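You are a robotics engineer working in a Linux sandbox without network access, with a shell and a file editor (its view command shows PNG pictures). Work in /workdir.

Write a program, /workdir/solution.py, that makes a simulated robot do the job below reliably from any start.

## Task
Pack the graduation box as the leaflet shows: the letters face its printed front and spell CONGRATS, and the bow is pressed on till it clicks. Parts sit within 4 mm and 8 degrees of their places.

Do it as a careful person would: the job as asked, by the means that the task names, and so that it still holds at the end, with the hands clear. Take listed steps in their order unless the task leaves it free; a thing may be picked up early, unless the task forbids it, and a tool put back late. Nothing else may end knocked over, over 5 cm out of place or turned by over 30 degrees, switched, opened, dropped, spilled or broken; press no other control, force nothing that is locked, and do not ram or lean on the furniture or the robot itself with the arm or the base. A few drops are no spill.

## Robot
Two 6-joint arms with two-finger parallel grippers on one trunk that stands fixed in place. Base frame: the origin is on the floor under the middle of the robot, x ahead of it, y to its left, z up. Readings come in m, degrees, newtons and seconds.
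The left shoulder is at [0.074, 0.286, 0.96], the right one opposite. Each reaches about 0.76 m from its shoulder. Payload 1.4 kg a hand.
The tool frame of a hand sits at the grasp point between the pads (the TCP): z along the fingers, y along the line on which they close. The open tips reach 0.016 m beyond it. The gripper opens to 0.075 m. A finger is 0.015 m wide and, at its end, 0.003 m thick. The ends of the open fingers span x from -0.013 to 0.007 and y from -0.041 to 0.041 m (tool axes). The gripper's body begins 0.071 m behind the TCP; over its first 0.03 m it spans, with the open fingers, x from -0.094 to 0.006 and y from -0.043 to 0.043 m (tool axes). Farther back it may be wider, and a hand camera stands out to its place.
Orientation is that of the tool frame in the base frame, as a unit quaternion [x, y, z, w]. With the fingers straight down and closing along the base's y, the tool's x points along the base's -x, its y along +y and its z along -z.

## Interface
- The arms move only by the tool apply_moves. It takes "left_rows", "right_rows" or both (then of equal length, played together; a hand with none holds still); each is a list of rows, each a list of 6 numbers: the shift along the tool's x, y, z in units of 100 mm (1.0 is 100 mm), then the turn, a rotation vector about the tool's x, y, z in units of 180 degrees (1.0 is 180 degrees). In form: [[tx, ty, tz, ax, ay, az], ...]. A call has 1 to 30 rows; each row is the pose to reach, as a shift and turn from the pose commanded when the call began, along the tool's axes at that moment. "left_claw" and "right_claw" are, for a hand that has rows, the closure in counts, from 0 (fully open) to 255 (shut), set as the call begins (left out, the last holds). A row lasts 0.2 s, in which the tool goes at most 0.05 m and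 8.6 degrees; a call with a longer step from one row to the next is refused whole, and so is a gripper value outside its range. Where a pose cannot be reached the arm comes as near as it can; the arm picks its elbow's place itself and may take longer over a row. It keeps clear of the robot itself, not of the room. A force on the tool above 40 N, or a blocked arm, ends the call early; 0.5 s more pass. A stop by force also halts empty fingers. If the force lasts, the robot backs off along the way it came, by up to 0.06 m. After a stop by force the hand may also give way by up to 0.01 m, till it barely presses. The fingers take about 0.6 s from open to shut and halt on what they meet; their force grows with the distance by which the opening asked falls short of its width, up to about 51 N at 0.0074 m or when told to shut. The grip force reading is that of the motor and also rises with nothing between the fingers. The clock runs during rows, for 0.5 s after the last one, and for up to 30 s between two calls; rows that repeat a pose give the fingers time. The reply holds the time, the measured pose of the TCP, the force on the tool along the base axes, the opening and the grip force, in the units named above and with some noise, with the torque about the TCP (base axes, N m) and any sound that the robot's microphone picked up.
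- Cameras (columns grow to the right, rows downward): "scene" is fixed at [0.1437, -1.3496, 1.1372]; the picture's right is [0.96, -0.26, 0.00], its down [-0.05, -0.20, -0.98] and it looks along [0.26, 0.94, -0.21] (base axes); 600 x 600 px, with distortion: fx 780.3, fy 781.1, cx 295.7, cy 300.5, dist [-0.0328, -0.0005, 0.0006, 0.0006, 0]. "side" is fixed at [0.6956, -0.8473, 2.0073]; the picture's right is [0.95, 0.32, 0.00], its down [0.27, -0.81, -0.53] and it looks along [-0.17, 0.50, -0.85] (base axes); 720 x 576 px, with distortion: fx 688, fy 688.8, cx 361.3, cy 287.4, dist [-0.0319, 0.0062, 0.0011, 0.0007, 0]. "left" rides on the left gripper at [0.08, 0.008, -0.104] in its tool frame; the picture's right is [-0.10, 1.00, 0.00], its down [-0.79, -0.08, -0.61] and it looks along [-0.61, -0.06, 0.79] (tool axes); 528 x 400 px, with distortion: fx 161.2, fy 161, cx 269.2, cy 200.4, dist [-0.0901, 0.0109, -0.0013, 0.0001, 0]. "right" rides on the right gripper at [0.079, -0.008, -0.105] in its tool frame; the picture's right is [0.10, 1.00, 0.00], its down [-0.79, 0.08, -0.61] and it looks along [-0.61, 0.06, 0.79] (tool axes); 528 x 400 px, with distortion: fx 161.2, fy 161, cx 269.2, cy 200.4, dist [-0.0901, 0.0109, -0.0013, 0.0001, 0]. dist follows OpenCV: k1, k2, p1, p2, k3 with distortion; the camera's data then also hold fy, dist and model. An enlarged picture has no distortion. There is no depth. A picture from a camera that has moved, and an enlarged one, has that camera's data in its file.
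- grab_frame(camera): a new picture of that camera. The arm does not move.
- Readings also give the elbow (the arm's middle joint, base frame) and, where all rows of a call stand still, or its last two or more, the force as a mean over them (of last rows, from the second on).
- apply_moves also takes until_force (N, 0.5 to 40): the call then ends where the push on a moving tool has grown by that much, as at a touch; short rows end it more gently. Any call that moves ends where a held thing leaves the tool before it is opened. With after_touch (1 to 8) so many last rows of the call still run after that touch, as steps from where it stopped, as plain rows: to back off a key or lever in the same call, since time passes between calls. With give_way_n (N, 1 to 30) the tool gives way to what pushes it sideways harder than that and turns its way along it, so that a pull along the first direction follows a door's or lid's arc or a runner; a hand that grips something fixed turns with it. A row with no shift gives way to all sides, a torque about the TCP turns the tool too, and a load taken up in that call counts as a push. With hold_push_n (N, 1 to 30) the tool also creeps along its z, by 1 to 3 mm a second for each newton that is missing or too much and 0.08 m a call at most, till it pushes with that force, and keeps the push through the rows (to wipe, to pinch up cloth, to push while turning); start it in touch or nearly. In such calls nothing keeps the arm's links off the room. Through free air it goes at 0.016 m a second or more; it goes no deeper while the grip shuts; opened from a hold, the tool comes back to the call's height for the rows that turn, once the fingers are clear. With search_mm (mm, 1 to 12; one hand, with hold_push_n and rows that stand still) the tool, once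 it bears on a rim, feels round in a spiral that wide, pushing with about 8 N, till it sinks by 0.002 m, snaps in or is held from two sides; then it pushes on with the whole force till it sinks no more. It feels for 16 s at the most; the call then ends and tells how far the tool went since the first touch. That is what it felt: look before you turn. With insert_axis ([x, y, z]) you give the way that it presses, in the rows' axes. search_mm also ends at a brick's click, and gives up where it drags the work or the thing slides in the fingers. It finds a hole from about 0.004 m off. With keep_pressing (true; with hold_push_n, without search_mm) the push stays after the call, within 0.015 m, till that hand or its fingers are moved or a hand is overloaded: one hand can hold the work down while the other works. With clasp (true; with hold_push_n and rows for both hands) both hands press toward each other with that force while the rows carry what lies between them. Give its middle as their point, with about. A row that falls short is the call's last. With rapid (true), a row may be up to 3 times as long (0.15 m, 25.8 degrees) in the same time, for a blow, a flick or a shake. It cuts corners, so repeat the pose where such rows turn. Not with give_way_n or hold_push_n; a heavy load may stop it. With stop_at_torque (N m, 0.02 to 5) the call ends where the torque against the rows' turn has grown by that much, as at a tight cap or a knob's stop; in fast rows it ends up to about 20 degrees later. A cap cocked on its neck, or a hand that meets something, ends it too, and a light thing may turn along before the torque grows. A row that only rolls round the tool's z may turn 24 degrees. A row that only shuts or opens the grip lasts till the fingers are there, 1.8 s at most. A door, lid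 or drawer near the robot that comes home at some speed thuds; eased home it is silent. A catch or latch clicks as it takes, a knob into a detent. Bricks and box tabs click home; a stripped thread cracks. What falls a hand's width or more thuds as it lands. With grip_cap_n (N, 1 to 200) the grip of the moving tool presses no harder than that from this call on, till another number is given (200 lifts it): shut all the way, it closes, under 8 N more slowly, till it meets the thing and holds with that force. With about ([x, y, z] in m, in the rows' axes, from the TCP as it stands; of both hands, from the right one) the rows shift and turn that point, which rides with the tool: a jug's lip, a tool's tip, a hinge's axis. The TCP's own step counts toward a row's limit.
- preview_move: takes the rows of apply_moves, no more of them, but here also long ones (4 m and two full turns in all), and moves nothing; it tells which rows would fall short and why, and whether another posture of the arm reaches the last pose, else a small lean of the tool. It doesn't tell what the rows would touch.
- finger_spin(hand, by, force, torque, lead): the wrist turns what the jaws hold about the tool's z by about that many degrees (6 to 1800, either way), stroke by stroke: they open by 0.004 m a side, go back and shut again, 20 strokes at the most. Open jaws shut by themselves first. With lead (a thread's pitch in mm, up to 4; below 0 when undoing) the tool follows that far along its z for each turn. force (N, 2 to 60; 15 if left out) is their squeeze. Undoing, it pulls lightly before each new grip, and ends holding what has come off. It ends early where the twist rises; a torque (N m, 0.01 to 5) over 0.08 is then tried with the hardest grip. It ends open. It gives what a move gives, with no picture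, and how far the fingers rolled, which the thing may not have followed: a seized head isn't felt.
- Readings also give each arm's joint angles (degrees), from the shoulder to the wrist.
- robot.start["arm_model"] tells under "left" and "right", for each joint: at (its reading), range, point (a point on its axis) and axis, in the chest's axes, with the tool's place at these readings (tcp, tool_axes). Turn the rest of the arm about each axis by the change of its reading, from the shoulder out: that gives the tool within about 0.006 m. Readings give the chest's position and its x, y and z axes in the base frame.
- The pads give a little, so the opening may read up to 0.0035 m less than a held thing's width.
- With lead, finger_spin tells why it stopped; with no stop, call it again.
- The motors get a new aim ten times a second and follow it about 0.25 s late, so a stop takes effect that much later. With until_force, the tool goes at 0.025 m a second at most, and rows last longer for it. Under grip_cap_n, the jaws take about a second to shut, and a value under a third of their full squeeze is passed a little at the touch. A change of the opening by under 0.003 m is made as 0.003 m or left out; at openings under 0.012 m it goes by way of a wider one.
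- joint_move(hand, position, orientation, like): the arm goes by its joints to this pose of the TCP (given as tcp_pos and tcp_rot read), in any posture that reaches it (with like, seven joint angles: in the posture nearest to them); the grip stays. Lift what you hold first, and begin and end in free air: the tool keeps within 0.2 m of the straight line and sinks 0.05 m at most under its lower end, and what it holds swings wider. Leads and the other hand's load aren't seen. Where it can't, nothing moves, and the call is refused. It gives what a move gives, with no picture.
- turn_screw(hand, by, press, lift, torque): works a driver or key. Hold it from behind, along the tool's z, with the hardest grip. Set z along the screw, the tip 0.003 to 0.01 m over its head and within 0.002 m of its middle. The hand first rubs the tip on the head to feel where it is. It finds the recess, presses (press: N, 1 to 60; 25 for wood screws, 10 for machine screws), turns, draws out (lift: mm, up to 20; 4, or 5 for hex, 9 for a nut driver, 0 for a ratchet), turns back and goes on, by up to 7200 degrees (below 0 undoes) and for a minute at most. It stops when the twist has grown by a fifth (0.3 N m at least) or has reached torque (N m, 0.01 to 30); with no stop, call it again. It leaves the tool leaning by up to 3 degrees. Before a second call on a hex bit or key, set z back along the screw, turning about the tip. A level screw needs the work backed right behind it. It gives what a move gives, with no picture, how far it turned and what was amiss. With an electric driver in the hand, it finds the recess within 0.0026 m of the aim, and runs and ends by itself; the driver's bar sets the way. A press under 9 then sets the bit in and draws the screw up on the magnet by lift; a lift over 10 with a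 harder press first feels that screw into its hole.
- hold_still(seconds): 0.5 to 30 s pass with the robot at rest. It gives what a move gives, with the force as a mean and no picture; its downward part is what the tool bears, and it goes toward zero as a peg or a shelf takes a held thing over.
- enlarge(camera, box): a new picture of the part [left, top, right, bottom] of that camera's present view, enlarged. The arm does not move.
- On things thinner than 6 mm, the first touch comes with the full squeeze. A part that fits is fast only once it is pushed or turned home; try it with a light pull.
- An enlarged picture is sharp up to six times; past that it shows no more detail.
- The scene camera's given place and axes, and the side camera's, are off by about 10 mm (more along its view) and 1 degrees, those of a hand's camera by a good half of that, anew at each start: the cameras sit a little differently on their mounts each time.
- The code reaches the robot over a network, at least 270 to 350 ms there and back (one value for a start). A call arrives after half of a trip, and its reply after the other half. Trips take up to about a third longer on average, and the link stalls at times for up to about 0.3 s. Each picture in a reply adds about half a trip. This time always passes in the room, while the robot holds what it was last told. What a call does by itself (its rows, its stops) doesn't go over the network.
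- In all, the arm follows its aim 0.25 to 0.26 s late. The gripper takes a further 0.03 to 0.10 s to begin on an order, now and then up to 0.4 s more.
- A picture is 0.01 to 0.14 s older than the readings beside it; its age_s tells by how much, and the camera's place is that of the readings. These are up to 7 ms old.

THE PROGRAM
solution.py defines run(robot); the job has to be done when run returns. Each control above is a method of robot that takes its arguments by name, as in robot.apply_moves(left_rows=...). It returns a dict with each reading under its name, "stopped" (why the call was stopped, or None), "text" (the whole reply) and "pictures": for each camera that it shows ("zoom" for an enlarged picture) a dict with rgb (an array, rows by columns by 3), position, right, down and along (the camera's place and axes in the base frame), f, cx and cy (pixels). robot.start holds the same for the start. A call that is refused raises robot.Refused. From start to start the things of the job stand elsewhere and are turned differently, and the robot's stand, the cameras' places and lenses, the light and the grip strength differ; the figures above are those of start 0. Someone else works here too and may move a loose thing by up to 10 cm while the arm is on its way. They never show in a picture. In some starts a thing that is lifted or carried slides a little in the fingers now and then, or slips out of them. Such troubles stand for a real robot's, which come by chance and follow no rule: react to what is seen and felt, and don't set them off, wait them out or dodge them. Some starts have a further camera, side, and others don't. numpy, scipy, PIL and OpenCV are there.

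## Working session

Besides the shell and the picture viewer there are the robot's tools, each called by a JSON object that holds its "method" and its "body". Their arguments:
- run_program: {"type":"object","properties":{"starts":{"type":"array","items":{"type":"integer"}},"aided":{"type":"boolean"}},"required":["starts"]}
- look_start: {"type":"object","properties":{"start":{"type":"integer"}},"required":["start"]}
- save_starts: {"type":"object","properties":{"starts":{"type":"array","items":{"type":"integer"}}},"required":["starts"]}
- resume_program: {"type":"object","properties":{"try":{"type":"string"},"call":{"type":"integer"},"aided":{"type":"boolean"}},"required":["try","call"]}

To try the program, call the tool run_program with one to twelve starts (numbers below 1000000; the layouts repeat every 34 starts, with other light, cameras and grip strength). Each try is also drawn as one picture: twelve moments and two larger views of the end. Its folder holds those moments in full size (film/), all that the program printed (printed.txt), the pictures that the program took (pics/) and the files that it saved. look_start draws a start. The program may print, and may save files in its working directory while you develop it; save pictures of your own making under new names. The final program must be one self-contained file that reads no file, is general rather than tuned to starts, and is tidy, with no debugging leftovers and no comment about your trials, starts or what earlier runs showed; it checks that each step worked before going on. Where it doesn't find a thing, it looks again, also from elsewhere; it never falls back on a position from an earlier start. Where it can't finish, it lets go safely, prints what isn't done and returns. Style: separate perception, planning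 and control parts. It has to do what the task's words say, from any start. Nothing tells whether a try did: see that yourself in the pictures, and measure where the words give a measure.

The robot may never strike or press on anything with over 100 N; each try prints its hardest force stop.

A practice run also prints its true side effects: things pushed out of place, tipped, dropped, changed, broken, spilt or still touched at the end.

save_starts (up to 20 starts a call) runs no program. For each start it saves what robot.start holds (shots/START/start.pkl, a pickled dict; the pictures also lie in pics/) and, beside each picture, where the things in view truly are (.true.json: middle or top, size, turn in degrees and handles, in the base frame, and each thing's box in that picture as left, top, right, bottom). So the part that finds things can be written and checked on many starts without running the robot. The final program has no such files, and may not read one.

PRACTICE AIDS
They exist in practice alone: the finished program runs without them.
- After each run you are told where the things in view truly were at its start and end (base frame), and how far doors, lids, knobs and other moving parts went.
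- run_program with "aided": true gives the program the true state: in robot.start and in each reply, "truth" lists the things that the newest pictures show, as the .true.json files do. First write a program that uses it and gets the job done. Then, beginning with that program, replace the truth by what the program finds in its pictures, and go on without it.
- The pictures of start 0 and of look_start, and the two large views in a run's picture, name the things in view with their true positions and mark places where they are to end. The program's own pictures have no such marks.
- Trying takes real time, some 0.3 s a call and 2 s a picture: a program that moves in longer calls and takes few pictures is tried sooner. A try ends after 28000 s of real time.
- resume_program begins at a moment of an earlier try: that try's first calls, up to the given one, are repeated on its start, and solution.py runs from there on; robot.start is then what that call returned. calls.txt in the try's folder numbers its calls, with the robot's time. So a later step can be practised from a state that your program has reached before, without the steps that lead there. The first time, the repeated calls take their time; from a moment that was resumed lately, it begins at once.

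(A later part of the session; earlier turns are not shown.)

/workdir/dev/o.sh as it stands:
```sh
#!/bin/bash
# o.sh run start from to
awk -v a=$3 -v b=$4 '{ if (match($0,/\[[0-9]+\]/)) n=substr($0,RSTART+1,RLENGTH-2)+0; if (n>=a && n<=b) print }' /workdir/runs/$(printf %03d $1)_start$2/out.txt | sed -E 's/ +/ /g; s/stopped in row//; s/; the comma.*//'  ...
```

```bash
cd /workdir; cat src/60_control.py src/65_hand.py
```

```text
# ======================================================================================
# Control
# ======================================================================================

class Friction:
    """How far a joint's command has to run ahead of the joint, refined from every free move."""

    def __init__(self):
        self.learned = np.zeros((2, 6))
        self.count = np.zeros((2, 6))

    @staticmethod
    def lag(joints, direction):
        band = np.array([0.3, 0.45 + 0.12 * abs(gravity_load(joints)[0]), 1.1, 1.3, 1.05, 1.05]) * DEG
        return np.array([0, -0.3, -0.3, 0, 0, 0]) * DEG + direction * band

    def lead(self, joints, direction):
        back, forth = self.learned
        return self.lag(joints, direction) + (forth + back) / 2 + direction * (forth - back) / 2

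    def learn(self, direction, miss):
        for joint in np.flatnonzero(direction):
            index = (int(direction[joint] > 0), joint)
            self.count[index] += 1
            self.learned[index] += np.clip(miss[joint], -DEG, DEG) * max(1 / (self.count[index] + 1), 0.15)


class Arm:
    """Moves one arm along paths of joint angles and works its gripper."""

    EASING = np.array([0, 0.6, 0.7, 0.6, 0, 0])
    STIFFNESS = np.array([80, 80, 80, 10, 10, 10])

    def __init__(self, robot, side):
        self.robot, self.side = robot, side
        self.model = Kinematics(side, robot.start["chest position"])
        self.friction, self.sounds = Friction(), ""
        self.note(robot.start)
        self.command, self.weight = self.motors.copy(), 0.0
        self.lag, self.miss, self.trim = np.zeros((3, 6))

    def note(self, reply):
        self.reply = reply
        self.reading = shift(*reply[self.side + "_tcp_pos"])
        self.reading[:3, :3] = Rotation.from_quat(reply[self.side + "_tcp_rot"]).as_matrix()
        self.motors = self.model.backward(self.reading)
        self.gap = reply[self.side + "_finger_gap"]
        self.sounds += str(reply.get("heard") or "")

    @property
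    def clicked(self):
        """Whether a click was heard since the last grip."""
        return "snap" in self.sounds or "click" in self.sounds

    @property
    def joints(self):
        return self.motors + self.model.play(self.lag)

    @property
    def pose(self):
        return self.model.hand(self.joints)

    def strides(self, first, second, metres, angle):
        """How many steps of that size lie between two sets of joint angles."""
        poses = self.model.forward(np.linspace(first, second, 9))
        steps = unscrew(inverse(poses[:-1]) @ poses[1:])
        return 8 * max(length(steps[:, :3]).max() / metres, length(steps[:, 3:]).max() / angle)

    def send(self, commands, **options):
        """Plays joint commands as rows. Returns why the robot stopped early, if it did."""
        rows = [self.command]
        for command in np.clip(commands, JOINT_LOW - 2 * DEG, JOINT_HIGH + 2 * DEG):
            count = int(self.strides(rows[-1], command, 0.046, 8 * DEG)) + 1
            rows += list(np.linspace(rows[-1], command, count + 1)[1:])
        for start in range(1, len(rows), 30):
            chunk = np.array(rows[start:start + 30])
            steps = unscrew(inverse(self.model.forward(self.command)) @ self.model.forward(chunk))
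            options[self.side + "_rows"] = (steps / ([0.1] * 3 + [np.pi] * 3)).tolist()
            self.note(self.robot.apply_moves(**options))
            short = next((key for key in self.reply if "out of reach" in key), None)
            if self.reply["stopped"] or short:
                self.lag = self.friction.lag(self.motors, 0)
                self.command, self.weight = self.motors + self.lag, max(self.weight, 0.0)
                if short:
                    self.anchor()
                return self.reply["stopped"] or short
            self.command = chunk[-1]
        return None

    def anchor(self):
        """States the present command outright: rows are relative, and a stop of either arm resets the commands."""
        self.trim = np.zeros(6)
        pose = self.model.forward(self.command)
        try:
            self.note(self.robot.joint_move(hand=self.side, position=origin(pose).tolist(),
                                            orientation=Rotation.from_matrix(pose[:3, :3]).as_quat().tolist(),
                                            like=np.insert(self.command / DEG, 2, 0).tolist()))
        except self.robot.Refused:
            pass

    def follow(self, path, free=True, **options):
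        """Drives the joints through the path, each command leading its joint by the friction."""
        easing = self.EASING * (self.friction.lag(self.joints, 0) - self.lag)
        commands, previous = [], self.joints
        direction, run = np.zeros(6), np.zeros(6)
        for joints in path:
            step = joints - previous
            moving = np.abs(step) > 1e-5
            run = np.where(moving & (np.sign(step) != direction), 0, run) + np.abs(step)
            direction = np.where(moving, np.sign(step), direction)
            lag = np.where(direction, self.friction.lag(joints, direction), self.lag + easing)
            leading = joints - self.model.play(lag) + self.friction.lead(joints, direction) + self.trim
            if self.weight:
                leading -= self.weight * self.sag(joints)
            commands.append(np.where(direction, leading, self.command + easing))
            previous = joints
        self.lag = lag
        stopped = self.send(commands + commands[-1:], **options)
        if free and not stopped:
            self.miss = path[-1] - self.joints
            self.friction.learn(direction * (run > 1.5 * DEG), self.miss)
        return stopped

    def aim_off(self):
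        """Allows for the last free move's miss, till the arm travels on."""
        self.trim = np.clip(self.trim + 0.7 * self.miss, -2 * DEG, 2 * DEG)

    def paced(self, waypoints, stride):
        """Rows from here through the joint angles that start and end gently."""
        waypoints = np.r_[[self.joints], np.clip(bent(np.array(waypoints), JOINT_LOW[2]), JOINT_LOW - 2 * DEG, JOINT_HIGH + 2 * DEG)]
        ends = np.cumsum([0] + [self.strides(a, b, stride, 6 * DEG) for a, b in zip(waypoints, waypoints[1:])])
        share = np.linspace(0, 1, int(1.4 * ends[-1]) + 3)[1:]
        share -= 0.7 * np.sin(2 * np.pi * share) / (2 * np.pi)
        return np.array([np.interp(share * ends[-1], ends, angles) for angles in waypoints.T]).T

    def travel(self, pose, stride=0.035, **options):
        return self.follow(self.paced([self.model.joints(pose)], stride), **options)

    def glide(self, poses, stride, **options):
        """Follows the poses, of which the first is about the present one."""
        joints = self.model.joints(poses)
        joints += (self.joints - joints[0]) * np.linspace(1, 0, len(joints))[:, None]
        return self.follow(self.paced(joints[1:], stride), **options)

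    def rest(self):
        """Takes the lead off the joints, which would otherwise creep on."""
        self.follow([self.joints], free=False)

    def sag(self, joints):
        """How far each joint gives way to one newton of weight at the fingertips."""
        return -self.model.jacobian(joints, TIP)[2] / self.STIFFNESS

    def bear(self, weight, rows=1):
        """Sets the commands against a weight in the hand. A negative one makes it press straight down."""
        last = self.command - (weight - self.weight) * self.sag(self.joints)
        self.weight = weight
        return self.send(list(np.linspace(self.command, last, rows + 1)[1:]) + [last] * 2)

    def jaws(self, gap):
        return {self.side + "_claw": int(np.clip(round(255 * (1 - gap / FULL_GAP)), 0, 255))}

    def open_to(self, gap):
        self.send([self.command] * 2, **self.jaws(gap))

    def grip(self, force, gap=0.0):
        self.sounds = ""
        self.send([self.command] * 2, grip_cap_n=force, **self.jaws(gap))

    def feels_load(self):
        """Whether the fingers press on something; a light touch shows only in the mean of several readings."""
        return np.mean([self.robot.hold_still(seconds=0.5)[self.side + "_gripper_force"] for _ in range(4)]) > 0.3


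class Hand:
    """Takes things and puts them down with one arm, guided by its camera."""

    def __init__(self, arm, eye, planner):
        self.arm, self.eye, self.planner, self.scene = arm, eye, planner, planner.scene
        self.load = self.hold = self.usual_hold = self.least_gap = self.source = None

    def moved(self, stopped=None):
        thing = self.load
        if thing:
            self.scene.move(thing, self.arm.pose @ self.hold)
            if self.arm.gap < self.least_gap:
                self.lose_load()
        if stopped:
            raise Stopped(stopped)

    def lose_load(self):
        thing, self.load, self.arm.weight = self.load, None, 0.0
        thing.pose, thing.level = upright(*origin(thing.pose)[:2], self.scene.table, heading(thing.pose)), self.scene.table
        raise Lost(thing)

    def recover(self):
        """Gets clear after a stop and makes sure of the load."""
        self.rise(0.015)
        if self.load:
            self.check_hold()

    def glide(self, poses, stride=0.03, **options):
        if self.load:
            self.load.trail += list(origin(poses @ self.hold))
        try:
            self.moved(self.arm.glide(poses, stride, **options))
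        except Stopped:
            self.planner.dead_ends.append(poses[-1])
            raise

    def straight(self, pose, stride=0.008, **options):
        self.glide(blend(self.arm.pose, pose), stride, **options)

    def rise(self, height=HOVER):
        self.straight(shift(z=height) @ self.arm.pose, 0.01)

    def go_above(self, pose, **options):
        """Goes up and across to a place over the pose."""
        up, across = route(self.scene, self.arm.model, self.arm.pose, pose, self.arm.gap, self.load)
        if up[-1, 2, 3] > up[0, 2, 3] + 5 * MM:
            self.glide(up, 0.02)
        self.arm.anchor()
        self.glide(across, **options)

    def park(self):
        self.go_above(radial_pose(self.arm.model, *PARKING))

    def look_at(self, *things, margin=0.015):
        corners = np.concatenate([carry(thing.pose, thing.shape.corners) for thing in things])
        return self.eye.look_at(corners + margin * unit_length(corners - corners.mean(0)))

    def locate(self, thing, reach, view=None, **limits):
        view = view or self.look_at(thing, margin=0.01 + reach)
        fit = self.scene.measure(thing, [view], reach, **limits)
        note("locate", thing, [view], fit)
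        if fit.points < 30:
            return
        is_grazing = view.pose[2, 3] < thing.middle[2] + 0.08
        if fit.trust < thing.shape.least_support * (0.55 if is_grazing else 1) or apart(fit.pose, thing.pose) > 2 * reach:
            if thing.false_alarms < 2:
                raise Unseen(thing)
        elif fit.support > thing.shape.usable_support:
            self.scene.accept(thing, fit)

    def look_over(self, spot, distance):
        self.go_above(overview_pose(self.arm.model, spot, distance), **self.arm.jaws(FULL_GAP))

    def look_round(self, spot):
        """Views of the spot's surroundings from two sides."""
        views, across = [], turn(Z, self.arm.model.azimuth(spot))[:3, 1]
        for side in (1, -1):
            self.look_over(spot + 0.08 * side * across, 0.3)
            views.append(self.eye.look_at(spot + circle(0.13, 0.02)))
        return views

    def guesses(self, thing, spot):
        if thing.shape.patch:
            return self.scene.small_guesses(thing, self.look_round(spot))
        self.look_over(spot, 0.32)
        return self.scene.guesses(thing, self.eye.look_at(spot + circle(0.12 + thing.shape.radius, 0)))

    def search(self, thing):
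        """Looks for a lost thing from one spot after another."""
        for spot in search_spots(thing):
            for pose in self.guesses(thing, np.r_[spot, self.scene.table]):
                if self.scene.confirm(thing, pose, self.look_at(replace(thing, pose=pose), margin=0.025)):
                    return
        raise Trouble(f"the {thing.name} was not found again")

    def track(self, thing, target, reach):
        """Looks at the thing. Returns the hand's target, moved as the thing turned out to have moved."""
        before = thing.pose
        self.locate(thing, reach)
        is_round = thing.shape.symmetry > 2 and not thing.is_askew
        return (shift(*origin(thing.pose) - origin(before)) if is_round else thing.pose @ inverse(before)) @ target

    def reach_for(self, thing, target, gap):
        """Comes down to a target at the thing, looking at the thing on the way. Returns the target as last seen."""
        self.go_above(shift(z=HOVER) @ target, **self.arm.jaws(gap))
        target, misses = self.track(thing, target, 14 * MM), [np.inf]
        while len(misses) == 1 or misses[-1] < 0.75 * misses[-2]:
            self.straight(shift(z=HOVER) @ target, 0.015)
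            target = self.track(thing, target, 8 * MM)
            self.straight(shift(z=0.4 * HOVER) @ target)
            self.straight(target)
            note("down", thing, target, self.arm)
            self.arm.rest()
            target = self.track(thing, target, 6 * MM)
            misses.append(length(carry(self.arm.pose, PAD) - carry(target, PAD)))
            if misses[-1] < 6.5 * MM:
                return target
            self.arm.aim_off()
        self.planner.dead_ends.append(target)
        raise Stopped(f"the hand did not get to the {thing.name}")

    def pinch(self, thing):
        """Shuts the fingers on a delicate thing, a little further each time, till they just press on it."""
        grip = thing.shape.grip
        for squash in grip.squash + np.arange(0, 6, 0.6):
            self.arm.grip(grip.force, grip.width * thing.shape.unit - squash * MM)
            if self.arm.feels_load():
                return
            self.arm.open_to(opening(thing))
        self.rise()
        raise Lost(thing)

    def take(self, thing, grasp):
        arm = self.arm
        target = self.reach_for(thing, thing.pose @ grasp, opening(thing))
        if thing.shape.grip.squash:
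            self.pinch(thing)
        else:
            arm.grip(thing.shape.grip.force)
        note("gripped", thing, target, arm)
        centring = shift(y=-carry(inverse(arm.pose) @ target, PAD)[1])
        self.load, self.hold = thing, centring @ inverse(arm.pose) @ thing.pose
        self.usual_hold, self.source, thing.trail = self.hold, (arm.pose, thing.level, thing.base), []
        self.least_gap = max(0.3 * arm.gap, min(0.2 * thing.shape.grip.width, 2) * MM)
        self.moved()
        thing.base, arm.weight = None, thing.shape.grip.weight

    def check_hold(self):
        thing = self.load
        view = self.look_at(thing, margin=0.02)
        thing.pose = view.hand @ self.usual_hold
        fit, has_slid = self.scene.measure_held(thing, view)
        note("hold", thing, [view], fit)
        if thing.shape.grip.squash and fit.support < thing.shape.sure_support - 0.15 and not self.arm.feels_load():
            self.lose_load()
        if fit.support > 0.8 * thing.shape.least_support:
            self.hold, thing.trail = inverse(view.hand) @ fit.pose, []
            if has_slid:
                self.usual_hold = self.hold
        self.moved()
        return view

    def misses(self, goal):
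        """How far the load's foot is from where it should be; for a snug one, all round its rim."""
        rim = self.load.shape.footprint * self.load.shape.snug
        return carry(self.load.pose, rim) - carry(goal, rim)

    def locate_seat(self, seat, reach, view=None):
        """Looks at the seat's base. A cake is too small to show how far away it is, so the box tells that."""
        if isinstance(seat.base.shape, Cake):
            if not view:
                self.locate(seat.base.bottom, reach)
            self.locate(seat.base, 5 * MM, view, rise=0.3 * MM)
        elif seat.base.shape and not view:
            self.locate(seat.base, reach)

    def line_up(self, seat, bias):
        """Brings the load just above its seat. Returns its attitude there, or None if the arm cannot give it one."""
        thing, attitude, over = self.load, None, shift(*bias, seat.depth + 6 * MM)
        for attempt, allowance in enumerate([0, 1, 1, 1.2, 1.4, 1.8]):
            if attempt < 2:
                attitude, cost = self.planner.attitude(self.arm.side, thing, self.hold, seat.pose)
                if not np.isfinite(cost):
                    return None
            target = over @ seat.pose @ attitude @ inverse(self.hold)
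            if attempt == 0:
                self.go_above(shift(z=0.02) @ target)
            else:
                if attempt > 1:
                    self.arm.aim_off()
                    self.straight(shift(z=0.02) @ target)
                self.straight(target)
                note("hover", thing, target, self.arm)
                self.arm.rest()
            self.check_hold()
            self.locate_seat(seat, 6 * MM if attempt else 14 * MM)
            miss = self.misses(over @ seat.pose @ attitude)
            note("miss", thing, miss, None)
            if length(miss[:, :2]).max() < allowance * (thing.shape.tolerance if seat.base.shape else 10 * MM):
                return attitude
        return None

    def lower(self, seat, attitude, height, bias=(0, 0)):
        """Lowers the load to that height over its seat. Returns how far its foot is off, if it did not get there."""
        end = shift(*bias, height) @ seat.pose @ attitude
        for pose in self.load.shape.entry(end, seat.depth, self.arm.model.base) * bool(seat.base.shape) + [end]:
            self.straight(pose @ inverse(self.hold), free=False)
        note("seated", self.load, shift(z=height) @ seat.pose @ attitude @ inverse(self.hold), self.arm)
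        self.arm.rest()
        self.locate_seat(seat, 6 * MM, self.check_hold())
        goal = shift(z=height) @ seat.pose @ attitude
        miss = self.misses(goal)
        note("miss", self.load, miss, None)
        if seat.base.shape:
            is_in = miss[:, 2].max() < 0.5 * (seat.depth - height) and length(miss[0, :2]) < 3.5 * self.load.shape.tolerance
        else:
            is_in = miss[:, 2].min() < 0.5 * seat.depth and length(miss[0, :2]) < 15 * MM
        return None if is_in and lean(inverse(goal) @ self.load.pose) < 12 * DEG else miss[0, :2]

    def put(self, seat):
        """Sets the load into its seat. Returns whether it went in."""
        thing, bias = self.load, np.zeros(2)
        for _ in range(4):
            attitude = self.line_up(seat, bias)
            if attitude is None:
                break
            miss = self.lower(seat, attitude, 0.55 * seat.depth, bias) if isinstance(seat.base.shape, Cake) else None
            miss = self.lower(seat, attitude, 0) if miss is None else miss
            if miss is None:
                self.release(carry(seat.base.pose, seat.point)[2], seat.base if seat.base.shape else None)
                if thing.base and not seat.holds(thing):
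                    self.locate(thing.base, 8 * MM)
                    self.locate(thing, 7 * MM)
                return True
            bias = -0.6 * thing.shape.tolerance * unit_length(miss)
            self.rise(0.02)
        return False

    def put_back(self):
        """Returns the load to where it was taken."""
        pose, level, base = self.source
        self.go_above(shift(z=HOVER) @ pose)
        self.straight(shift(z=0.4 * HOVER) @ pose)
        self.straight(pose, free=False)
        self.release(level, base)

    def release(self, level, base=None):
        thing = self.load
        if self.arm.weight:
            self.arm.bear(0)
        self.arm.open_to(letting_go(thing))
        self.load, thing.level, thing.base, thing.is_askew = None, level, base, has_fallen(thing.pose)
        if not thing.is_askew:
            self.scene.move(thing, upright(*origin(thing.pose)[:2], level, heading(thing.pose)))
        self.rise()
        self.locate(thing, 7 * MM)

    def press(self, thing, target):
        """Presses on the thing with shut fingers, harder and harder till it clicks."""
        self.reach_for(thing, target, 0)
        for force in PRESSING_FORCES:
            self.moved(self.arm.bear(-force, 3))
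            if self.arm.clicked:
                break
        self.moved(self.arm.bear(0, 3))
        self.rise()
        if not self.arm.clicked:
            self.locate(thing, 7 * MM)

    def drag(self, thing, grasp, step):
        base = thing.base
        self.take(thing, grasp)
        with contextlib.suppress(Stopped):
            self.glide(slide(thing.pose, thing.pose @ step, 12) @ inverse(self.hold), 0.01, free=False)
        self.arm.rest()
        self.release(thing.level, base)

    def tow(self, thing, path, end):
        self.glide(self.reach_for(thing, path[0], 0) @ inverse(path[0]) @ path, 0.008, free=False)
        thing.pose = end
        self.straight(shift(*0.01 * unit_length(origin(path[0]) - origin(path[-1]))) @ self.arm.pose)
        self.rise()
        self.search(thing)
```

```bash
cd /workdir; cat src/70_job.py src/90_run.py; cat dev/x7.py; cat build.sh
```

```text
# ======================================================================================
# The job
# ======================================================================================

class Job:
    def __init__(self, robot):
        self.robot = robot
        self.scene = self.planner = self.active = self.destination = None
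        self.views, self.box_views, self.cakes, self.hands, self.seats = [], [], [], {}, {}
        self.arms = {side: Arm(robot, side) for side in ("left", "right")}
        self.eyes = {side: Eye(robot, arm) for side, arm in self.arms.items()}
        self.calibration = Calibration({side: arm.model for side, arm in self.arms.items()}, self.arms["left"].model.base[2] - 0.22)
        self.to_do = [("finding the box", self.calibrate), ("finding the parts", self.survey), ("the insert", self.line_box),
                      ("the cakes", self.fill_box), ("the letters", self.spell), ("the lid", self.cover), ("the bow", self.adorn)]

    def park(self, arm):
        arm.travel(radial_pose(arm.model, *PARKING), **arm.jaws(FULL_GAP))

    def calibrate(self):
        """Looks at the box from many sides with each hand, which tells how the arms and their cameras truly stand."""
        for arm in self.arms.values():
            self.park(arm)
        calibration = self.calibration
        for side, arm in self.arms.items():
            eye = self.eyes[side]
            for x, y in FIRST_LOOKS:
                arm.travel(overview_pose(arm.model, origin(calibration.box) + [x, y, 0]))
                if calibration.sight(side, eye.look()):
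                    break
            else:
                raise Trouble("the box was not found")
            target, fingers = origin(calibration.box), []
            for index, pose in enumerate(viewing_poses(arm.model, target, target[2], 11)):
                arm.travel(pose, **arm.jaws((FULL_GAP, 0.03, 0.05)[index % 3]))
                view = eye.look_at(carry(calibration.box, rectangle(0.18, 0.12, 0)))
                if calibration.sight(side, view):
                    self.box_views.append(view)
                if index % 2:
                    fingers.append(eye.look(Eye.FINGERS))
            calibration.sight_fingers(side, fingers)
            arm.anchor()
            self.look_about(side)

    def look_about(self, side, offset=(0, 0)):
        arm, box = self.arms[side], origin(self.calibration.box)
        for x, y in np.add(SURVEY[side], offset):
            spot = np.array([max(box[0] + x, NEAREST), y, box[2]])
            arm.travel(overview_pose(arm.model, spot), **arm.jaws(FULL_GAP))
            self.views.append(self.eyes[side].look_at(spot + circle(0.23, 0)))
        self.park(arm)

    def read_scene(self):
        for view in self.views + self.box_views:
            view.locate()
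        box, scale = self.calibration.box, self.calibration.scale
        box = max((box, box @ turn(Z, np.pi)), key=lambda pose: np.median(Box(scale).print_seen(self.box_views, pose) or [0.04]))
        return Scene(self.views, box, scale, self.robot.start["chest position"])

    def survey(self):
        """Finds all parts, looking again from other places as long as one is missing."""
        for offset in SECOND_LOOKS + [None]:
            try:
                self.scene = self.read_scene()
                break
            except Trouble:
                if offset is None:
                    raise
            for side in self.arms:
                self.look_about(side, offset)
        self.planner = Planner(self.scene, self.calibration.models)
        self.hands = {side: Hand(self.arms[side], self.eyes[side], self.planner) for side in self.arms}

    def hand(self, side):
        """That hand, once the other has made room."""
        if self.active not in (None, side):
            self.hands[self.active].park()
        self.active = side
        return self.hands[side]

    def seat(self, base, x, y, z, depth):
        unit = base.shape.unit
        return Seat(base, np.array([x, y, z]) * unit, depth * unit, self.scene.box, np.eye(4))

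    def persist(self, step, *arguments):
        """Repeats a step till it says that it is done, looking again for whatever it has lost."""
        troubles = []
        for thing in self.scene.things:
            thing.false_alarms = 0
        for _ in range(14):
            try:
                while troubles:
                    self.mend(troubles.pop())
                self.unload()
                if step(*arguments):
                    return
            except (Lost, Stopped) as trouble:
                troubles.append(trouble)
        raise Trouble("a step kept failing")

    def mend(self, trouble):
        if isinstance(trouble, Stopped):
            self.hands[self.active].recover()
            return
        thing, free = trouble.thing, [side for side, hand in self.hands.items() if not hand.load]
        note("lost", thing, None, None)
        hand = self.hand(min(free, key=lambda side: length(self.arms[side].model.base - thing.middle)))
        landmark, before = self.scene.landmark(thing), thing.pose
        hand.search(landmark)
        if landmark is not thing and thing.shape.patch and apart(thing.pose, before) < 8 * MM:
            thing.base = None
            hand.search(thing)
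            if thing in self.seats and self.seats[thing].holds(thing):
                thing.base = self.seats[thing].base
        thing.false_alarms += isinstance(trouble, Unseen) and apart(thing.pose, before) < 8 * MM

    def transfer(self, thing, move):
        if not np.isfinite(move.cost):
            raise Trouble(f"the {thing.name} is out of reach")
        hand, self.destination = self.hand(move.side), move.seat
        note("move", thing, move, None)
        hand.take(thing, move.grasp)
        hand.rise()
        self.unload()

    def unload(self):
        """Puts what is held into its seat or, failing that, anywhere from where it can be taken anew."""
        for side, hand in self.hands.items():
            if hand.load and not self.hand(side).put(self.destination):
                if not any(hand.put(seat) for seat in self.planner.refuges(side, hand.load, hand.hold)):
                    hand.put_back()

    def bring(self, thing, seat):
        """One move towards having the thing in its seat. Returns whether it is there."""
        if seat.holds(thing):
            return True
        move = self.planner.next_move(thing, seat)
        if move.cost > AWKWARD and not self.scene.lid.base and not self.draw_box():
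            return False
        if move.cost > AWKWARD and thing is self.scene.insert:
            side, path, end = self.planner.tow(thing, seat)
            self.hand(side).tow(thing, path, end)
        else:
            self.transfer(thing, move)
        note("result", thing, seat, None)
        return seat.holds(thing)

    def draw_box(self):
        """One move towards having the box where it is best packed. Returns whether it is there."""
        box = self.scene.box
        for goal in self.planner.packing_places()[:12]:
            obstacles = self.planner.in_the_way(box, goal)
            if not all(np.isfinite(self.planner.taking(thing, thing.pose)).any() for thing in obstacles):
                continue
            for thing in obstacles:
                self.transfer(thing, self.planner.clearing(thing, goal))
            move = self.planner.drag(box, goal)
            note("move", box, move, None)
            if np.isfinite(move.cost):
                self.hand(move.side).drag(box, move.grasp, inverse(box.pose) @ goal)
                return False
        return True

    def place(self, thing, seat):
        self.persist(self.bring, thing, seat)
        self.seats[thing], thing.base = seat, seat.base

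    def crooked_letters(self):
        """Looks over the filled box. Returns the picks that stand badly, each with its place."""
        box, hand, crooked = self.scene.box, self.hands[self.active], []
        hand.look_over(origin(box.pose), 0.28)
        hand.locate(box, 14 * MM)
        for (x, y), cake, pick in zip(SLOTS, self.cakes, self.scene.picks):
            view = hand.look_at(cake, pick)
            hand.locate(cake, 6 * MM, view, rise=0.1 * MM)
            hand.locate(pick, 5 * MM, view, rise=0.1 * MM)
            place = self.seat(box, x, y, Box.FLOOR + Cake.HOLE_FLOOR, 0).pose
            middle = origin(cake.pose) + (origin(pick.pose) - origin(cake.pose)) * Pick.HALF_WAY
            note("stand", pick, place, middle)
            if length((middle - origin(place))[:2]) > 3 * MM or abs(wrap(heading(pick.pose) - heading(place), np.pi)) > 4 * DEG:
                crooked.append((pick, place))
        return crooked

    def straighten_letters(self):
        for thing, seat in self.seats.items():
            if thing.base is not seat.base:
                self.place(thing, seat)
        for _ in range(2):
            crooked = self.crooked_letters()
            for pick, place in crooked:
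                goal = alike(upright(*origin(place)[:2], pick.pose[2, 3], heading(place)), pick.pose)
                move = self.planner.drag(pick, goal)
                note("move", pick, move, None)
                if np.isfinite(move.cost):
                    self.hand(move.side).drag(pick, move.grasp, inverse(pick.pose) @ goal)
            if not crooked:
                break
        return True

    @property
    def clicked(self):
        return any(arm.clicked for arm in self.arms.values())

    def fasten(self, bow, seat):
        """One move towards having the bow clicked home. Returns whether it is."""
        if self.bring(bow, seat) and not self.clicked:
            side, target = self.planner.pressing(bow)
            self.hand(side).press(bow, target)
        return self.clicked

    def line_box(self):
        box = self.scene.box
        self.persist(self.draw_box)
        self.place(self.scene.insert, self.seat(box, 0, 0, Box.FLOOR, 20))
        box.shape.fill()

    def fill_box(self):
        while len(self.cakes) < len(SLOTS):
            slot = len(self.cakes)
            seat = self.seat(self.scene.box, *SLOTS[slot], Box.FLOOR, 13)
            choice = [cake for cake in self.scene.cakes if cake.name.startswith(FLAVOURS[slot]) and cake not in self.cakes]
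            cake = min(choice, key=lambda cake: 0 if seat.holds(cake) else self.planner.transfer(cake, seat).cost)
            self.place(cake, seat)
            self.cakes.append(cake)

    def spell(self):
        self.persist(self.draw_box)
        seats = {pick: self.seat(cake, 0, 0, Cake.HOLE_FLOOR, Cake.HOLE_DEPTH) for pick, cake in zip(self.scene.picks, self.cakes)}
        for row in (self.scene.picks[:4], self.scene.picks[4:]):
            # The hardest first, while other cakes are still free to hand it over in.
            for pick in sorted(row, key=lambda pick: -self.planner.transfer(pick, seats[pick]).cost):
                self.place(pick, seats[pick])
        self.persist(self.straighten_letters)

    def cover(self):
        self.scene.box.shape.veil()
        self.place(self.scene.lid, self.seat(self.scene.box, 0, 0, Box.LEDGE, 20))

    def adorn(self):
        self.persist(self.fasten, self.scene.bow, self.seat(self.scene.lid, 0, 0, Lid.TOP + 2, 14))

    def pack(self):
        while self.to_do:
            self.to_do[0][1]()
            self.to_do.pop(0)

    def stand_clear(self):
        """Puts down whatever is still held and takes the hands away."""
        for side, hand in self.hands.items():
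            if hand.load:
                self.hand(side).put_back()
        if self.active:
            self.hands[self.active].park()


def run(robot):
    job = Job(robot)
    for part in (job.pack, job.stand_clear):
        try:
            part()
        except (Trouble, robot.Refused) as trouble:
            print(f"Stopped, because {trouble}.")
    print("Not done: " + ", ".join(name for name, _ in job.to_do) + "." if job.to_do else "The box is packed.")
def run(robot):
    import traceback
    try: spy, job = resume(robot); job.pack(); job.stand_clear(); _b.print('DONE')
    except Trouble as e: _b.print('TROUBLE', e)
    except Exception as e: print(traceback.format_exc()); _b.print('CRASH', repr(e)[:100])
    finally: finish(_b._SPY)
#!/bin/bash
# build.sh [experiment [snapshot.pkl]]: with an experiment file the development wrapper is added
cd /workdir
if [ -n "$1" ]; then cat src/[0-8]*.py dev/wrap.py dev/$1.py > solution.py; else cat src/*.py | grep -Ev '^\s*(if fit: )?note\(' > solution.py; fi
if [ -n "$2" ]; then python3 -c "
import sys,zlib,base64,re
f=sys.argv[1]; print('SNAP_N =',re.findall(r'job(\d+)',f)[0]); print('SNAP =',repr(base64.b85encode(zlib.compress(open(f,'rb').read())).decode()))" $2 >> solution.py; fi
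python3 -m py_compile solution.py
```

```bash
cd /workdir; cat src/45_survey.py
```

```text
# ======================================================================================
# Perception: what stands where
# ======================================================================================

@dataclass(eq=False)
class Thing:
    name: str
    shape: Shape
    pose: np.ndarray
    base: "Thing" = None
    is_askew: bool = False

    def __post_init__(self):
        self.level, self.trail, self.false_alarms = self.pose[2, 3], [], 0

    @property
    def middle(self):
        return carry(self.pose, [0, 0, self.shape.height / 2])

    @property
    def bottom(self):
        """The lowest thing of the stack that it belongs to."""
        return self.base.bottom if self.base else self

    def hides(self, camera, points):
        return self.shape.hides(carry(inverse(self.pose), camera), carry(inverse(self.pose), points))

    def distance(self, points):
        """From each point to the thing; negative inside it and under it."""
        x, y, z = np.moveaxis(carry(inverse(self.pose), points), -1, 0)
        nearest = np.inf
        for middle_x, middle_y, half_x, half_y, rounding, top in self.shape.columns:
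            beside = corner_distance(np.abs(x - middle_x) - half_x, np.abs(y - middle_y) - half_y) - rounding
            nearest = np.minimum(nearest, corner_distance(beside, z - top))
        return nearest

    def beside(self, spots):
        """From each spot of the table to the thing's footprint."""
        return self.distance(np.concatenate([spots[..., :2], np.full(spots.shape[:-1] + (1,), -1.0)], -1))


@dataclass(eq=False)
class RoundThing:
    """A candidate for a cake or the bow: how plainly its icing shows, its colour, and how it fits as either."""

    icing: float
    tint: tuple
    as_cake: np.ndarray
    as_bow: Fit


def corner_distance(first, second):
    return np.hypot(np.maximum(first, 0), np.maximum(second, 0)) + np.minimum(np.maximum(first, second), 0)


def best_views(views, point, radius, count):
    """The views that show the point largest and from the steepest angle."""
    def merit(view):
        ray = origin(view.pose) - point
        return view.focal / length(ray) * (max(ray[2], 0) / length(ray)) ** 1.5

    showing = [view for view in views if view.shows(view.project(point + circle(radius, 0))[0]).all()]
    return sorted(showing, key=merit, reverse=True)[:count]


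def narrowing(reach):
    return np.r_[reach, np.geomspace(reach, MM, 6)]


def colours_at(views, points):
    return np.concatenate([np.zeros((0, 3))] + [sample(view.rgb, view.project(points)[0]) for view in views])


def clear_of(things, margin):
    return lambda spots: np.min([thing.beside(spots) for thing in things], 0) > margin


def table_outline(views, table, things):
    """The convex outline of the plain surface round the things."""
    plain = (plan_map(views, "table", table) > 0.7).astype(np.uint8)
    patches = cv2.connectedComponents(cv2.morphologyEx(plain, cv2.MORPH_OPEN, np.ones((9, 9), np.uint8)))[1].ravel()
    spots = lattice(PLAN_X, PLAN_Y)
    spots = spots[(patches > 0) & np.isin(patches, patches[~clear_of(things, 0.02)(spots)])]
    return spots[hull(spots * 1000)]


class Scene:
    """All parts of the kit. The cakes are listed in no order, the picks in the order of their letters."""

    def __init__(self, views, box, scale, chest):
        self.table, self.scale = box[2, 3], scale
        self.things = []
        self.box = self.add("box", Box(scale), box)
        self.insert = self.find("insert", Insert(scale), views)
        self.rack = self.find("rack", Rack(scale), views)
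        self.lid = self.find("lid", Lid(scale), views)
        self.leaflet = self.find_leaflet(views)
        self.outline = table_outline(views, self.table, self.things)
        self.cakes, self.bow = self.find_round_things(views)
        self.picks = self.find_picks(views)
        self.add("stand", Stand(), shift(*chest))
        self.box.shape.plan_colour, self.rack.shape = "not table", BareRack(scale)

    def add(self, *description):
        self.things.append(Thing(*description))
        return self.things[-1]

    def move(self, thing, pose):
        """Notes a new pose of the thing, and of all that stands on it."""
        for other in self.things:
            if other.base is thing:
                other.level += pose[2, 3] - thing.pose[2, 3]
                self.move(other, pose @ inverse(thing.pose) @ other.pose)
        thing.pose = pose

    def others(self, *things):
        return [thing for thing in self.things if thing not in things]

    def stack(self, bottom):
        return [thing for thing in self.things if thing.bottom is bottom]

    @property
    def loose_things(self):
        """The cakes and the bow, as far as they are on the table."""
        return [thing for thing in self.cakes + [self.bow] if not thing.base]

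    def blockers(self, thing):
        """What may hide a part of the thing."""
        return [other for other in self.others(thing) if other.beside(thing.middle) < thing.shape.radius + 0.1]

    def measure(self, thing, views, reach, rise=2.5 * MM):
        """Fits a thing that stands within reach of where it is thought to be."""
        prior, wobble = upright(*origin(thing.pose)[:2], thing.level, heading(thing.pose)), thing.shape.wobble
        if thing.is_askew:
            prior, wobble, rise = thing.pose, 10 * DEG, reach
        guess = thing.pose if has_fallen(thing.pose) else thing.shape.settle(views, thing.pose, reach)
        spread = [reach, reach, rise, wobble, wobble, 10 * DEG]
        return fit_shape(views, thing.shape, guess, spread, narrowing(reach), self.blockers(thing), prior)

    def accept(self, thing, fit):
        self.move(thing, fit.pose if thing.is_askew else thing.shape.levelled(fit.pose))

    def measure_held(self, thing, view):
        """Fits a thing in the fingers, and tells whether it has slid there, as it has if that fits clearly better."""
        def fit(pose, reach):
            found = fit_shape([view], shape, squash @ pose, [reach] * 3 + [reach / 0.04] * 3, narrowing(reach), self.blockers(thing))
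            return replace(found, pose=inverse(squash) @ found.pose)

        def merit(found):
            slip = unscrew(inverse(pad) @ found.pose @ inverse(thing.pose) @ pad)
            return found.evidence / max(found.points, first.points, 1) - length(slip[:3]) / 0.06 - shape.steadiness * abs(slip[4])

        shape, pad = thing.shape, view.hand @ shift(*PAD)
        share = min(1, view.gap / (shape.grip.width * shape.unit)) if shape.is_springy else 1
        squash = pad @ np.diag([1, share, 1, 1]) @ inverse(pad)
        first = fit(thing.pose, 2 * MM)
        if first.support > shape.sure_support:
            return first, False
        slides = lattice([-5, 0, 5], [0, -5, -10], [-10, 10]), lattice([0], [0], [-45, -32, -20, -5, 5, 20, 32, 45])
        x, z, angle = (np.concatenate(slides) * [MM, MM, DEG]).T
        fits = [fit(pose, 4 * MM) for pose in shift(z=z) @ pad @ shift(x) @ turn(Y, angle) @ inverse(pad) @ thing.pose]
        slid = max(fits + [fit(pose, 2 * MM) for pose in shape.rolled(thing.pose)], key=merit)
        return (slid, True) if merit(slid) > merit(first) + 0.4 * (1 - shape.sure_support) else (first, False)

    def find(self, name, shape, views):
        score, pose = candidates(views, shape, self.table, 1, clear_of(self.things, 0.04))[0]
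        if score < shape.least_score:
            raise Trouble(f"the {name} was not found")
        return self.add(name, shape, pose)

    def landmark(self, thing):
        """The part by which the thing's stack is found best."""
        return self.lid if self.lid.bottom is thing.bottom else thing.bottom

    def move_stack(self, thing, pose):
        self.move(thing.bottom, pose @ inverse(thing.pose) @ thing.bottom.pose)

    def guesses(self, thing, view):
        """Where a lost thing may be."""
        others = [other for other in self.others(thing.bottom) if not other.base and other.pose[2, 3] < self.table + 0.01]
        clear = clear_of(others, -1 if thing.shape.snug else 0.012)
        found = candidates([view], thing.shape, thing.level, 3, lambda spots: clear(spots) & (depth_in(self.outline, spots) > 0))
        return [alike(pose, thing.pose) for score, pose in found if score > 0.2]

    def confirm(self, thing, pose, view):
        """Whether the thing is at about that pose, which is then noted."""
        last, rim = thing.pose, carry(pose, thing.shape.footprint)
        leans = thing.shape.snug and not thing.base and not clear_of(self.others(thing), 0)(rim).all()
        thing.is_askew, thing.level = leans or lean(pose) > 0, pose[2, 3]
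        self.move_stack(thing, pose)
        fit = self.measure(thing, [view], 5 * MM if thing.shape.patch else 14 * MM)
        note("again", thing, [view], fit)
        if fit.points < 30 or fit.trust < thing.shape.least_support:
            self.move_stack(thing, last)
            return False
        if not thing.shape.patch:
            self.move_stack(thing, thing.shape.levelled(fit.pose))
            self.accept(thing, fit)
        return True

    def may_rest(self, thing, points):
        """Whether a small thing may have come to rest at these points."""
        nearest = np.min([other.distance(points) for other in self.others(thing)], 0)
        rests = (nearest > 0) & (np.minimum(nearest, points[..., 2] - self.table) < thing.shape.height)
        lookalikes = [other for other in self.others(thing) if other.shape.symmetry == thing.shape.symmetry > 2]
        return rests & (depth_in(self.outline, points[..., :2]) > 0) & clear_of(lookalikes + [self.leaflet], 0.012)(points)

    def recognise(self, thing, views, point):
        """The best fit of a small thing that is at about that point, whichever way up."""
        def fit(pose, reaches):
            return fit_shape(views, shape, pose, [0.015] * 3 + [30 * DEG] * 3, reaches, blockers)

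        shape = thing.shape
        blockers = [other for other in self.others(thing) if other.beside(point) < 0.04]
        poses = shift(*point) @ attitudes(shape.spins) @ shift(z=-shape.patch[1] * shape.unit)
        rough = sorted((fit(pose, [8 * MM, 5 * MM, 2.5 * MM]) for pose in poses), key=lambda found: -found.evidence)
        return max((fit(found.pose, np.geomspace(5, 2, 5) * MM) for found in rough[:12]), key=lambda found: found.evidence)

    def at_rest(self, thing, pose):
        """A small thing's pose, put right by what it stands or lies on."""
        shape = thing.shape
        if isinstance(shape, Pick):
            feet = np.r_[origin(self.rack_holes()), [carry(cake.pose, [0, 0, Cake.HOLE_FLOOR * shape.unit]) for cake in self.cakes]]
            standing = upright(*origin(shape.levelled(pose)), np.arctan2(-pose[0, 1], pose[1, 1]))
            foot = min(feet, key=lambda foot: length(foot - origin(standing)))
            if length((foot - origin(standing)) * [1, 1, 1.5]) < 12 * MM:
                return shift(z=foot[2] - standing[2, 3]) @ standing
        elif lean(pose) < 10 * DEG:
            pose = shape.levelled(pose)
        height = carry(pose, shape.corners)[:, 2].min() - self.table
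        return shift(z=-height) @ pose if height < 6 * MM and self.box.beside(origin(pose)) > 0 else pose

    def small_guesses(self, thing, views):
        """Where and how a lost small thing may lie."""
        radius, height = np.array(thing.shape.patch) * thing.shape.unit
        points = patches(views, thing.shape.tint, radius, self.table, lambda points: self.may_rest(thing, points))
        fits = sorted((self.recognise(thing, views, point) for point in points), key=lambda fit: -fit.evidence)
        note("seen", thing, views, fits)
        return [self.at_rest(thing, fit.pose) for fit in fits if fit.support > thing.shape.finding_support and fit.points > 40
                and self.may_rest(thing, carry(fit.pose, [0, 0, height]) + [0, 0, 5 * MM])]

    def rack_holes(self):
        return self.rack.pose @ shift(*Rack.HOLES.T * self.rack.shape.unit, Rack.FLOOR * self.rack.shape.unit)

    def find_leaflet(self, views):
        def score(poses):
            return shape.pictures(views, poses) * clear_of(self.things, -0.02)(carry(poses, shape.footprint)).all(-1)

        shape, behind = Leaflet(self.scale), upright(*origin(self.box.pose) + [0.25, 0, 0], -np.pi / 2)
        pose = climb(score, behind, 0.18, 0.015, 18 * DEG, 6 * DEG)
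        if score(pose) < shape.least_score:
            raise Trouble("the leaflet was not found")
        return self.add("leaflet", shape, pose)

    def round_things(self, views, allowed, count):
        cake, bow, found = Cake(self.scale), Bow(self.scale), []
        for score, pose in candidates(views, cake, self.table, count, allowed):
            best = best_views(views, carry(pose, [0, 0, 0.03]), 0.022, 1)
            if best and score > cake.least_score:
                settled = cake.settle(best, pose)
                icing = cake.icing(best, settled)
                pixels = colours_at(best, carry(settled, cake.spokes(np.pi / 8)))
                crumb = tuple(np.median(pixels[pixels[:, 2] <= np.median(pixels[:, 2])], 0))
                as_bow = fit_shape(best, bow, bow.settle(best, pose), [6 * MM, 6 * MM, 2 * MM, DEG, DEG, 10 * DEG], narrowing(4 * MM))
                found.append(RoundThing(icing, crumb, settled, as_bow))
        return found

    def find_round_things(self, views):
        def allowed(spots):
            return clear_of(self.things, 0.012)(spots) & (depth_in(self.outline, spots) > 0.01) & (spots[:, 0] < FARTHEST)

        found = sorted(self.round_things(views, allowed, 30), key=lambda entry: -entry.icing)
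        golden = max((entry for entry in found if entry.as_bow.support > Bow.finding_support),
                     key=lambda entry: entry.as_bow.support, default=None)
        iced = [entry for entry in found if entry is not golden and entry.icing > Cake.LEAST_ICING][:len(FLAVOURS)]
        if not golden or len(iced) < len(FLAVOURS):
            raise Trouble("a cake or the bow was not found")
        misses = length(np.array([entry.tint for entry in iced])[:, None] - [CRUMBS[flavour] for flavour in FLAVOURS])
        cakes = [self.add(FLAVOURS[j] + " cake", Cake(self.scale, iced[i].tint), iced[i].as_cake)
                 for i, j in zip(*linear_sum_assignment(misses))]
        pose = golden.as_bow.pose
        return cakes, self.add("bow", Bow(self.scale, golden.tint), upright(*origin(pose)[:2], self.table, heading(pose)))

    def find_picks(self, views):
        poses, unit = self.rack_holes(), self.rack.shape.unit
        disc = lattice(np.arange(-12, 13, 2), np.arange(-6, 7, 2), Pick.MIDDLE + np.arange(0, 15, 2)) * unit
        colours = []
        for pose in poses:
            pixels = colours_at(best_views(views, carry(pose, disc.mean(0)), 0.008, 2), carry(pose, disc))
            if not len(pixels):
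                raise Trouble("a letter pick was not found")
            colours.append(np.median(pixels[vivid(pixels) >= np.percentile(vivid(pixels), 85)], 0))
        order = linear_sum_assignment(wrap(LETTER_HUES[:, None] - hue(np.array(colours))) ** 2)[1]
        return [self.add("pick " + letter, Pick(self.scale, tuple(colours[i]), letter), poses[i], self.rack) for letter, i in zip(LETTERS, order)]
```

```bash
cd /workdir/dev; ./o.sh 71 39 700 830 170 | tail -70
```

```text
[706] hold pick C sup 0.99 n 104 d -0.6 -0.1 -0.7 | 0.5 0.6 -0.3 | truth 22.4 -10.3 -1.5 yaw 89.3
[706] miss pick C max 0.3 z -0.9 -0.9
[707] seated pick C err 1.0 -0.1 0.4 | -0.0 -0.1 -0.4 gap 27.4 grip 11.9 F -0.4 0.5 0.4 J3 77
[709] hold pick C sup 0.99 n 105 d -0.3 1.0 -2.7 | 0.7 2.7 1.7 | truth 21.3 -9.0 -2.2 yaw -89.6
[709] miss pick C max 1.8 z -1.9 -1.9
[712] locate pick C sup 0.94 n 150 d 0.5 -0.2 1.0 | 0.1 -2.9 0.1 | truth 23.3 -9.7 -0.5 yaw 89.1
[712] result pick C -82.4 -19.9 -20.5 yaw -14.2 False
== pick C left tilt 42 cost 21.8 lean 90 hand 48 -> lemon cake lean 0
[716] locate pick C sup 0.99 n 131 d 1.6 -1.0 0.6 | -0.4 -0.8 -0.2 | truth 24.9 -10.7 -0.0 yaw 88.9
[718] locate pick C sup 0.99 n 132 d -0.5 0.2 0.0 | 0.1 0.5 0.1 | truth 24.4 -10.5 0.0 yaw 89.1
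[720] down pick C err 1.1 0.6 1.0 | 0.0 -0.2 0.3 gap 38.5 grip 0.1 F -1.1 0.8 1.3 J3 118
[722] locate pick C sup 0.81 n 109 d -0.6 0.5 -6.5 | 3.6 6.4 0.7 | truth 23.8 -10.0 -6.1 yaw 89.7
[723] gripped pick C err 0.9 1.1 2.7 | -2.8 -7.0 -0.4 gap 27.4 grip 12.9 F 0.6 0.3 0.7 J3 118
[729] hold pick C sup 0.86 n 83 d -0.5 -0.1 -0.9 | -0.4 -1.0 -0.4 | truth -0.9 -1.7 -1.4 yaw 88.8
[730] locate box sup 0.99 n 209 d -2.8 0.7 -0.4 | 0.1 0.3 0.1 | truth -0.8 1.5 0.6 yaw 89.3
[731] locate lemon cake sup 0.46 n 151 d -0.2 -0.3 -0.6 | -0.1 -0.1 -0.2 | truth 0.2 0.4 -0.1 yaw 21.3
[731] miss pick C max 2.7 z 19.8 19.8
[732] hover pick C err 0.6 0.8 -0.7 | 0.1 -0.4 -0.2 gap 27.4 grip 13.4 F 0.2 0.2 1.5 J3 59
[734] hold pick C sup 0.86 n 83 d -0.5 -0.0 -0.9 | -0.3 -1.0 -0.2 | truth -0.8 -2.2 -0.8 yaw 88.5
[735] locate box sup 0.99 n 221 d 0.6 -1.3 0.9 | 0.0 0.3 0.0 | truth -0.2 0.3 1.5 yaw 89.3
[736] locate lemon cake sup 0.51 n 173 d -0.2 0.3 0.0 | -0.1 -0.0 -0.0 | truth 0.6 -0.5 0.8 yaw 21.3
[736] miss pick C max 1.8 z -1.5 -1.5
[738] hover pick C err 0.5 0.2 -0.5 | -0.0 -0.0 -0.0 gap 27.4 grip 14.3 F 0.4 0.5 0.6 J3 58
[740] hold pick C sup 0.88 n 83 d -0.4 -0.0 -0.8 | -0.3 -1.0 -0.1 | truth -1.0 -1.9 -0.8 yaw 88.5
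[741] locate box sup 0.98 n 218 d 0.0 0.9 -0.9 | 0.2 0.3 -0.1 | truth -0.2 1.1 0.6 yaw 89.3
[742] locate lemon cake sup 0.50 n 161 d 0.1 -0.2 -0.0 | -0.2 -0.1 0.1 | truth 0.8 0.2 -0.2 yaw 21.3
[742] miss pick C max 1.0 z 0.6 0.6
[743] seated pick C err 0.8 -0.6 5.0 | -0.1 0.1 0.2 gap 27.4 grip 13.2 F -0.4 0.8 3.3 J3 59
[745] hold pick C sup 0.85 n 84 d 0.6 -0.6 -0.2 | -0.1 0.9 0.1 | truth 1.5 -3.3 0.1 yaw 89.5
[745] locate lemon cake sup 0.53 n 177 d 0.5 0.2 -0.1 | 0.1 -0.1 -0.0 | truth 1.4 0.2 1.8 yaw 21.3
[745] miss pick C max 1.9 z 5.1 5.1
[750] hold pick C sup 0.88 n 82 d 0.6 -0.5 -0.9 | 0.1 0.6 0.1 | truth 1.1 -2.9 -0.5 yaw 89.3
[751] locate box sup 0.99 n 208 d 0.5 0.2 -0.4 | 0.2 0.2 0.0 | truth 0.2 1.4 0.2 yaw 89.3
[752] locate lemon cake sup 0.46 n 158 d -0.8 -0.3 0.1 | -0.2 -0.1 -0.1 | truth 1.0 1.2 -0.5 yaw 21.3
[752] miss pick C max 0.8 z 17.8 17.8
[753] hover pick C err -0.5 -0.4 -3.0 | -0.0 0.1 -0.0 gap 27.4 grip 13.7 F -0.7 1.1 0.2 J3 62
[755] hold pick C sup 0.92 n 84 d 1.3 3.1 0.3 | 4.2 -0.3 1.0 | truth 0.8 -0.7 0.0 yaw -89.9
[756] locate box sup 0.99 n 216 d -0.7 -0.0 0.2 | 0.2 0.3 -0.0 | truth -0.4 1.3 0.4 yaw 89.3
[757] locate lemon cake sup 0.44 n 224 d 0.1 0.1 -0.1 | 0.1 0.1 -0.1 | truth 0.4 1.2 -0.4 yaw 21.2
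[757] miss pick C max 3.4 z -2.1 -2.1
[759] hover pick C err 0.2 -0.2 1.2 | -0.1 0.1 0.0 gap 27.4 grip 13.7 F -0.3 0.1 0.7 J3 59
[761] hold pick C sup 0.90 n 84 d 10.0 0.8 1.3 | 0.3 -14.0 1.7 | truth 2.8 -2.0 0.3 yaw -89.4
[762] locate box sup 0.99 n 213 d 0.1 0.0 0.3 | 0.2 0.3 0.0 | truth -0.3 1.3 0.8 yaw 89.3
[763] locate lemon cake sup 0.48 n 207 d 0.1 -0.1 0.1 | -0.1 -0.0 0.2 | truth 0.6 1.2 0.0 yaw 21.4
[763] miss pick C max 9.3 z 2.1 2.1
[765] hover pick C err 40.1 12.5 7.4 | 4.1 -14.5 0.1 gap 27.4 grip 14.0 F -2.0 0.9 -0.3 J3 24
[767] hold pick C sup 0.90 n 84 d 0.4 0.8 1.6 | 0.8 -0.5 0.3 | truth 0.2 -4.9 2.9 yaw 89.6
[768] locate box sup 0.99 n 152 d -3.2 -3.0 -0.5 | 0.1 0.5 -0.0 | truth -3.5 -1.7 0.3 yaw 89.3
[769] locate lemon cake sup 0.59 n 277 d 0.1 -0.0 0.1 | -0.1 -0.2 0.1 | truth -2.5 -1.8 -0.3 yaw 21.4
[769] miss pick C max 62.2 z 18.2 18.2
[771] hover pick C err 48.8 12.1 21.5 | 4.8 -17.1 0.0 gap 27.4 grip 13.4 F -3.1 0.5 0.6 J3 23
[773] hold pick C sup 0.83 n 84 d -0.8 -4.5 -1.1 | -5.0 1.3 -1.3 | truth 0.8 -5.0 1.6 yaw 89.6
[774] locate box sup 0.99 n 222 d 1.6 1.6 0.4 | 0.0 0.3 0.0 | truth -1.9 -0.1 0.7 yaw 89.3
[775] locate lemon cake sup 0.58 n 259 d -0.0 -0.1 -0.0 | -0.2 -0.2 0.0 | truth -0.9 -0.3 0.1 yaw 21.5
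[775] miss pick C max 53.9 z 14.7 14.7
[777] hover pick C err 46.0 13.5 18.5 | 4.0 -14.8 0.1 gap 27.4 grip 13.7 F 0.7 0.5 0.0 J3 25
[779] hold pick C sup 0.90 n 84 d 0.2 1.0 -0.1 | 1.0 -0.5 0.4 | truth -1.7 -5.5 1.0 yaw -89.8
[780] locate box sup 1.00 n 228 d -3.0 -2.5 -0.8 | 0.1 0.6 -0.1 | truth -4.8 -2.6 -0.1 yaw 89.2
[781] locate lemon cake sup 0.54 n 271 d 0.1 0.1 -0.0 | -0.2 -0.3 0.0 | truth -3.8 -2.7 -0.8 yaw 21.4
[781] miss pick C max 69.3 z 31.2 31.2
[785] hold pick C sup 0.81 n 139 d -7.9 -24.5 7.5 | -40.3 11.6 -10.0 | truth 0.5 1.7 -2.1 yaw 82.8
[786] locate box sup 0.66 n 125 d 6.0 5.0 0.5 | 0.0 -0.0 0.0 | truth 1.0 2.4 0.4 yaw 89.2
[787] locate lemon cake sup 0.08 n 201 d -3.0 -3.0 -0.2 | 0.1 0.0 1.9 | truth 1.3 -0.9 -0.5 yaw -20.7
[787] LOST lemon cake
[795] again box sup 1.00 n 209 d -4.4 -4.4 -0.3 | -0.1 0.1 0.2 | truth 1.6 0.6 0.1 yaw 89.2
[801] seen lemon cake ['0.47/167/115', '0.47/122/84', '0.41/170/153', '0.36/186/172'] 0
[808] seen lemon cake ['0.43/294/110', '0.48/147/125', '0.45/137/126', '0.40/95/96'] 0
[814] seen lemon cake ['0.53/130/90', '0.44/227/121', '0.55/88/139', '0.58/53/124'] 0
[820] seen lemon cake ['0.60/131/134', '0.50/137/105', '0.43/249/163', '0.45/92/159'] 0
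[826] seen lemon cake ['0.46/161/100', '0.42/187/92', '0.39/298/63', '0.36/324/104'] 0
```

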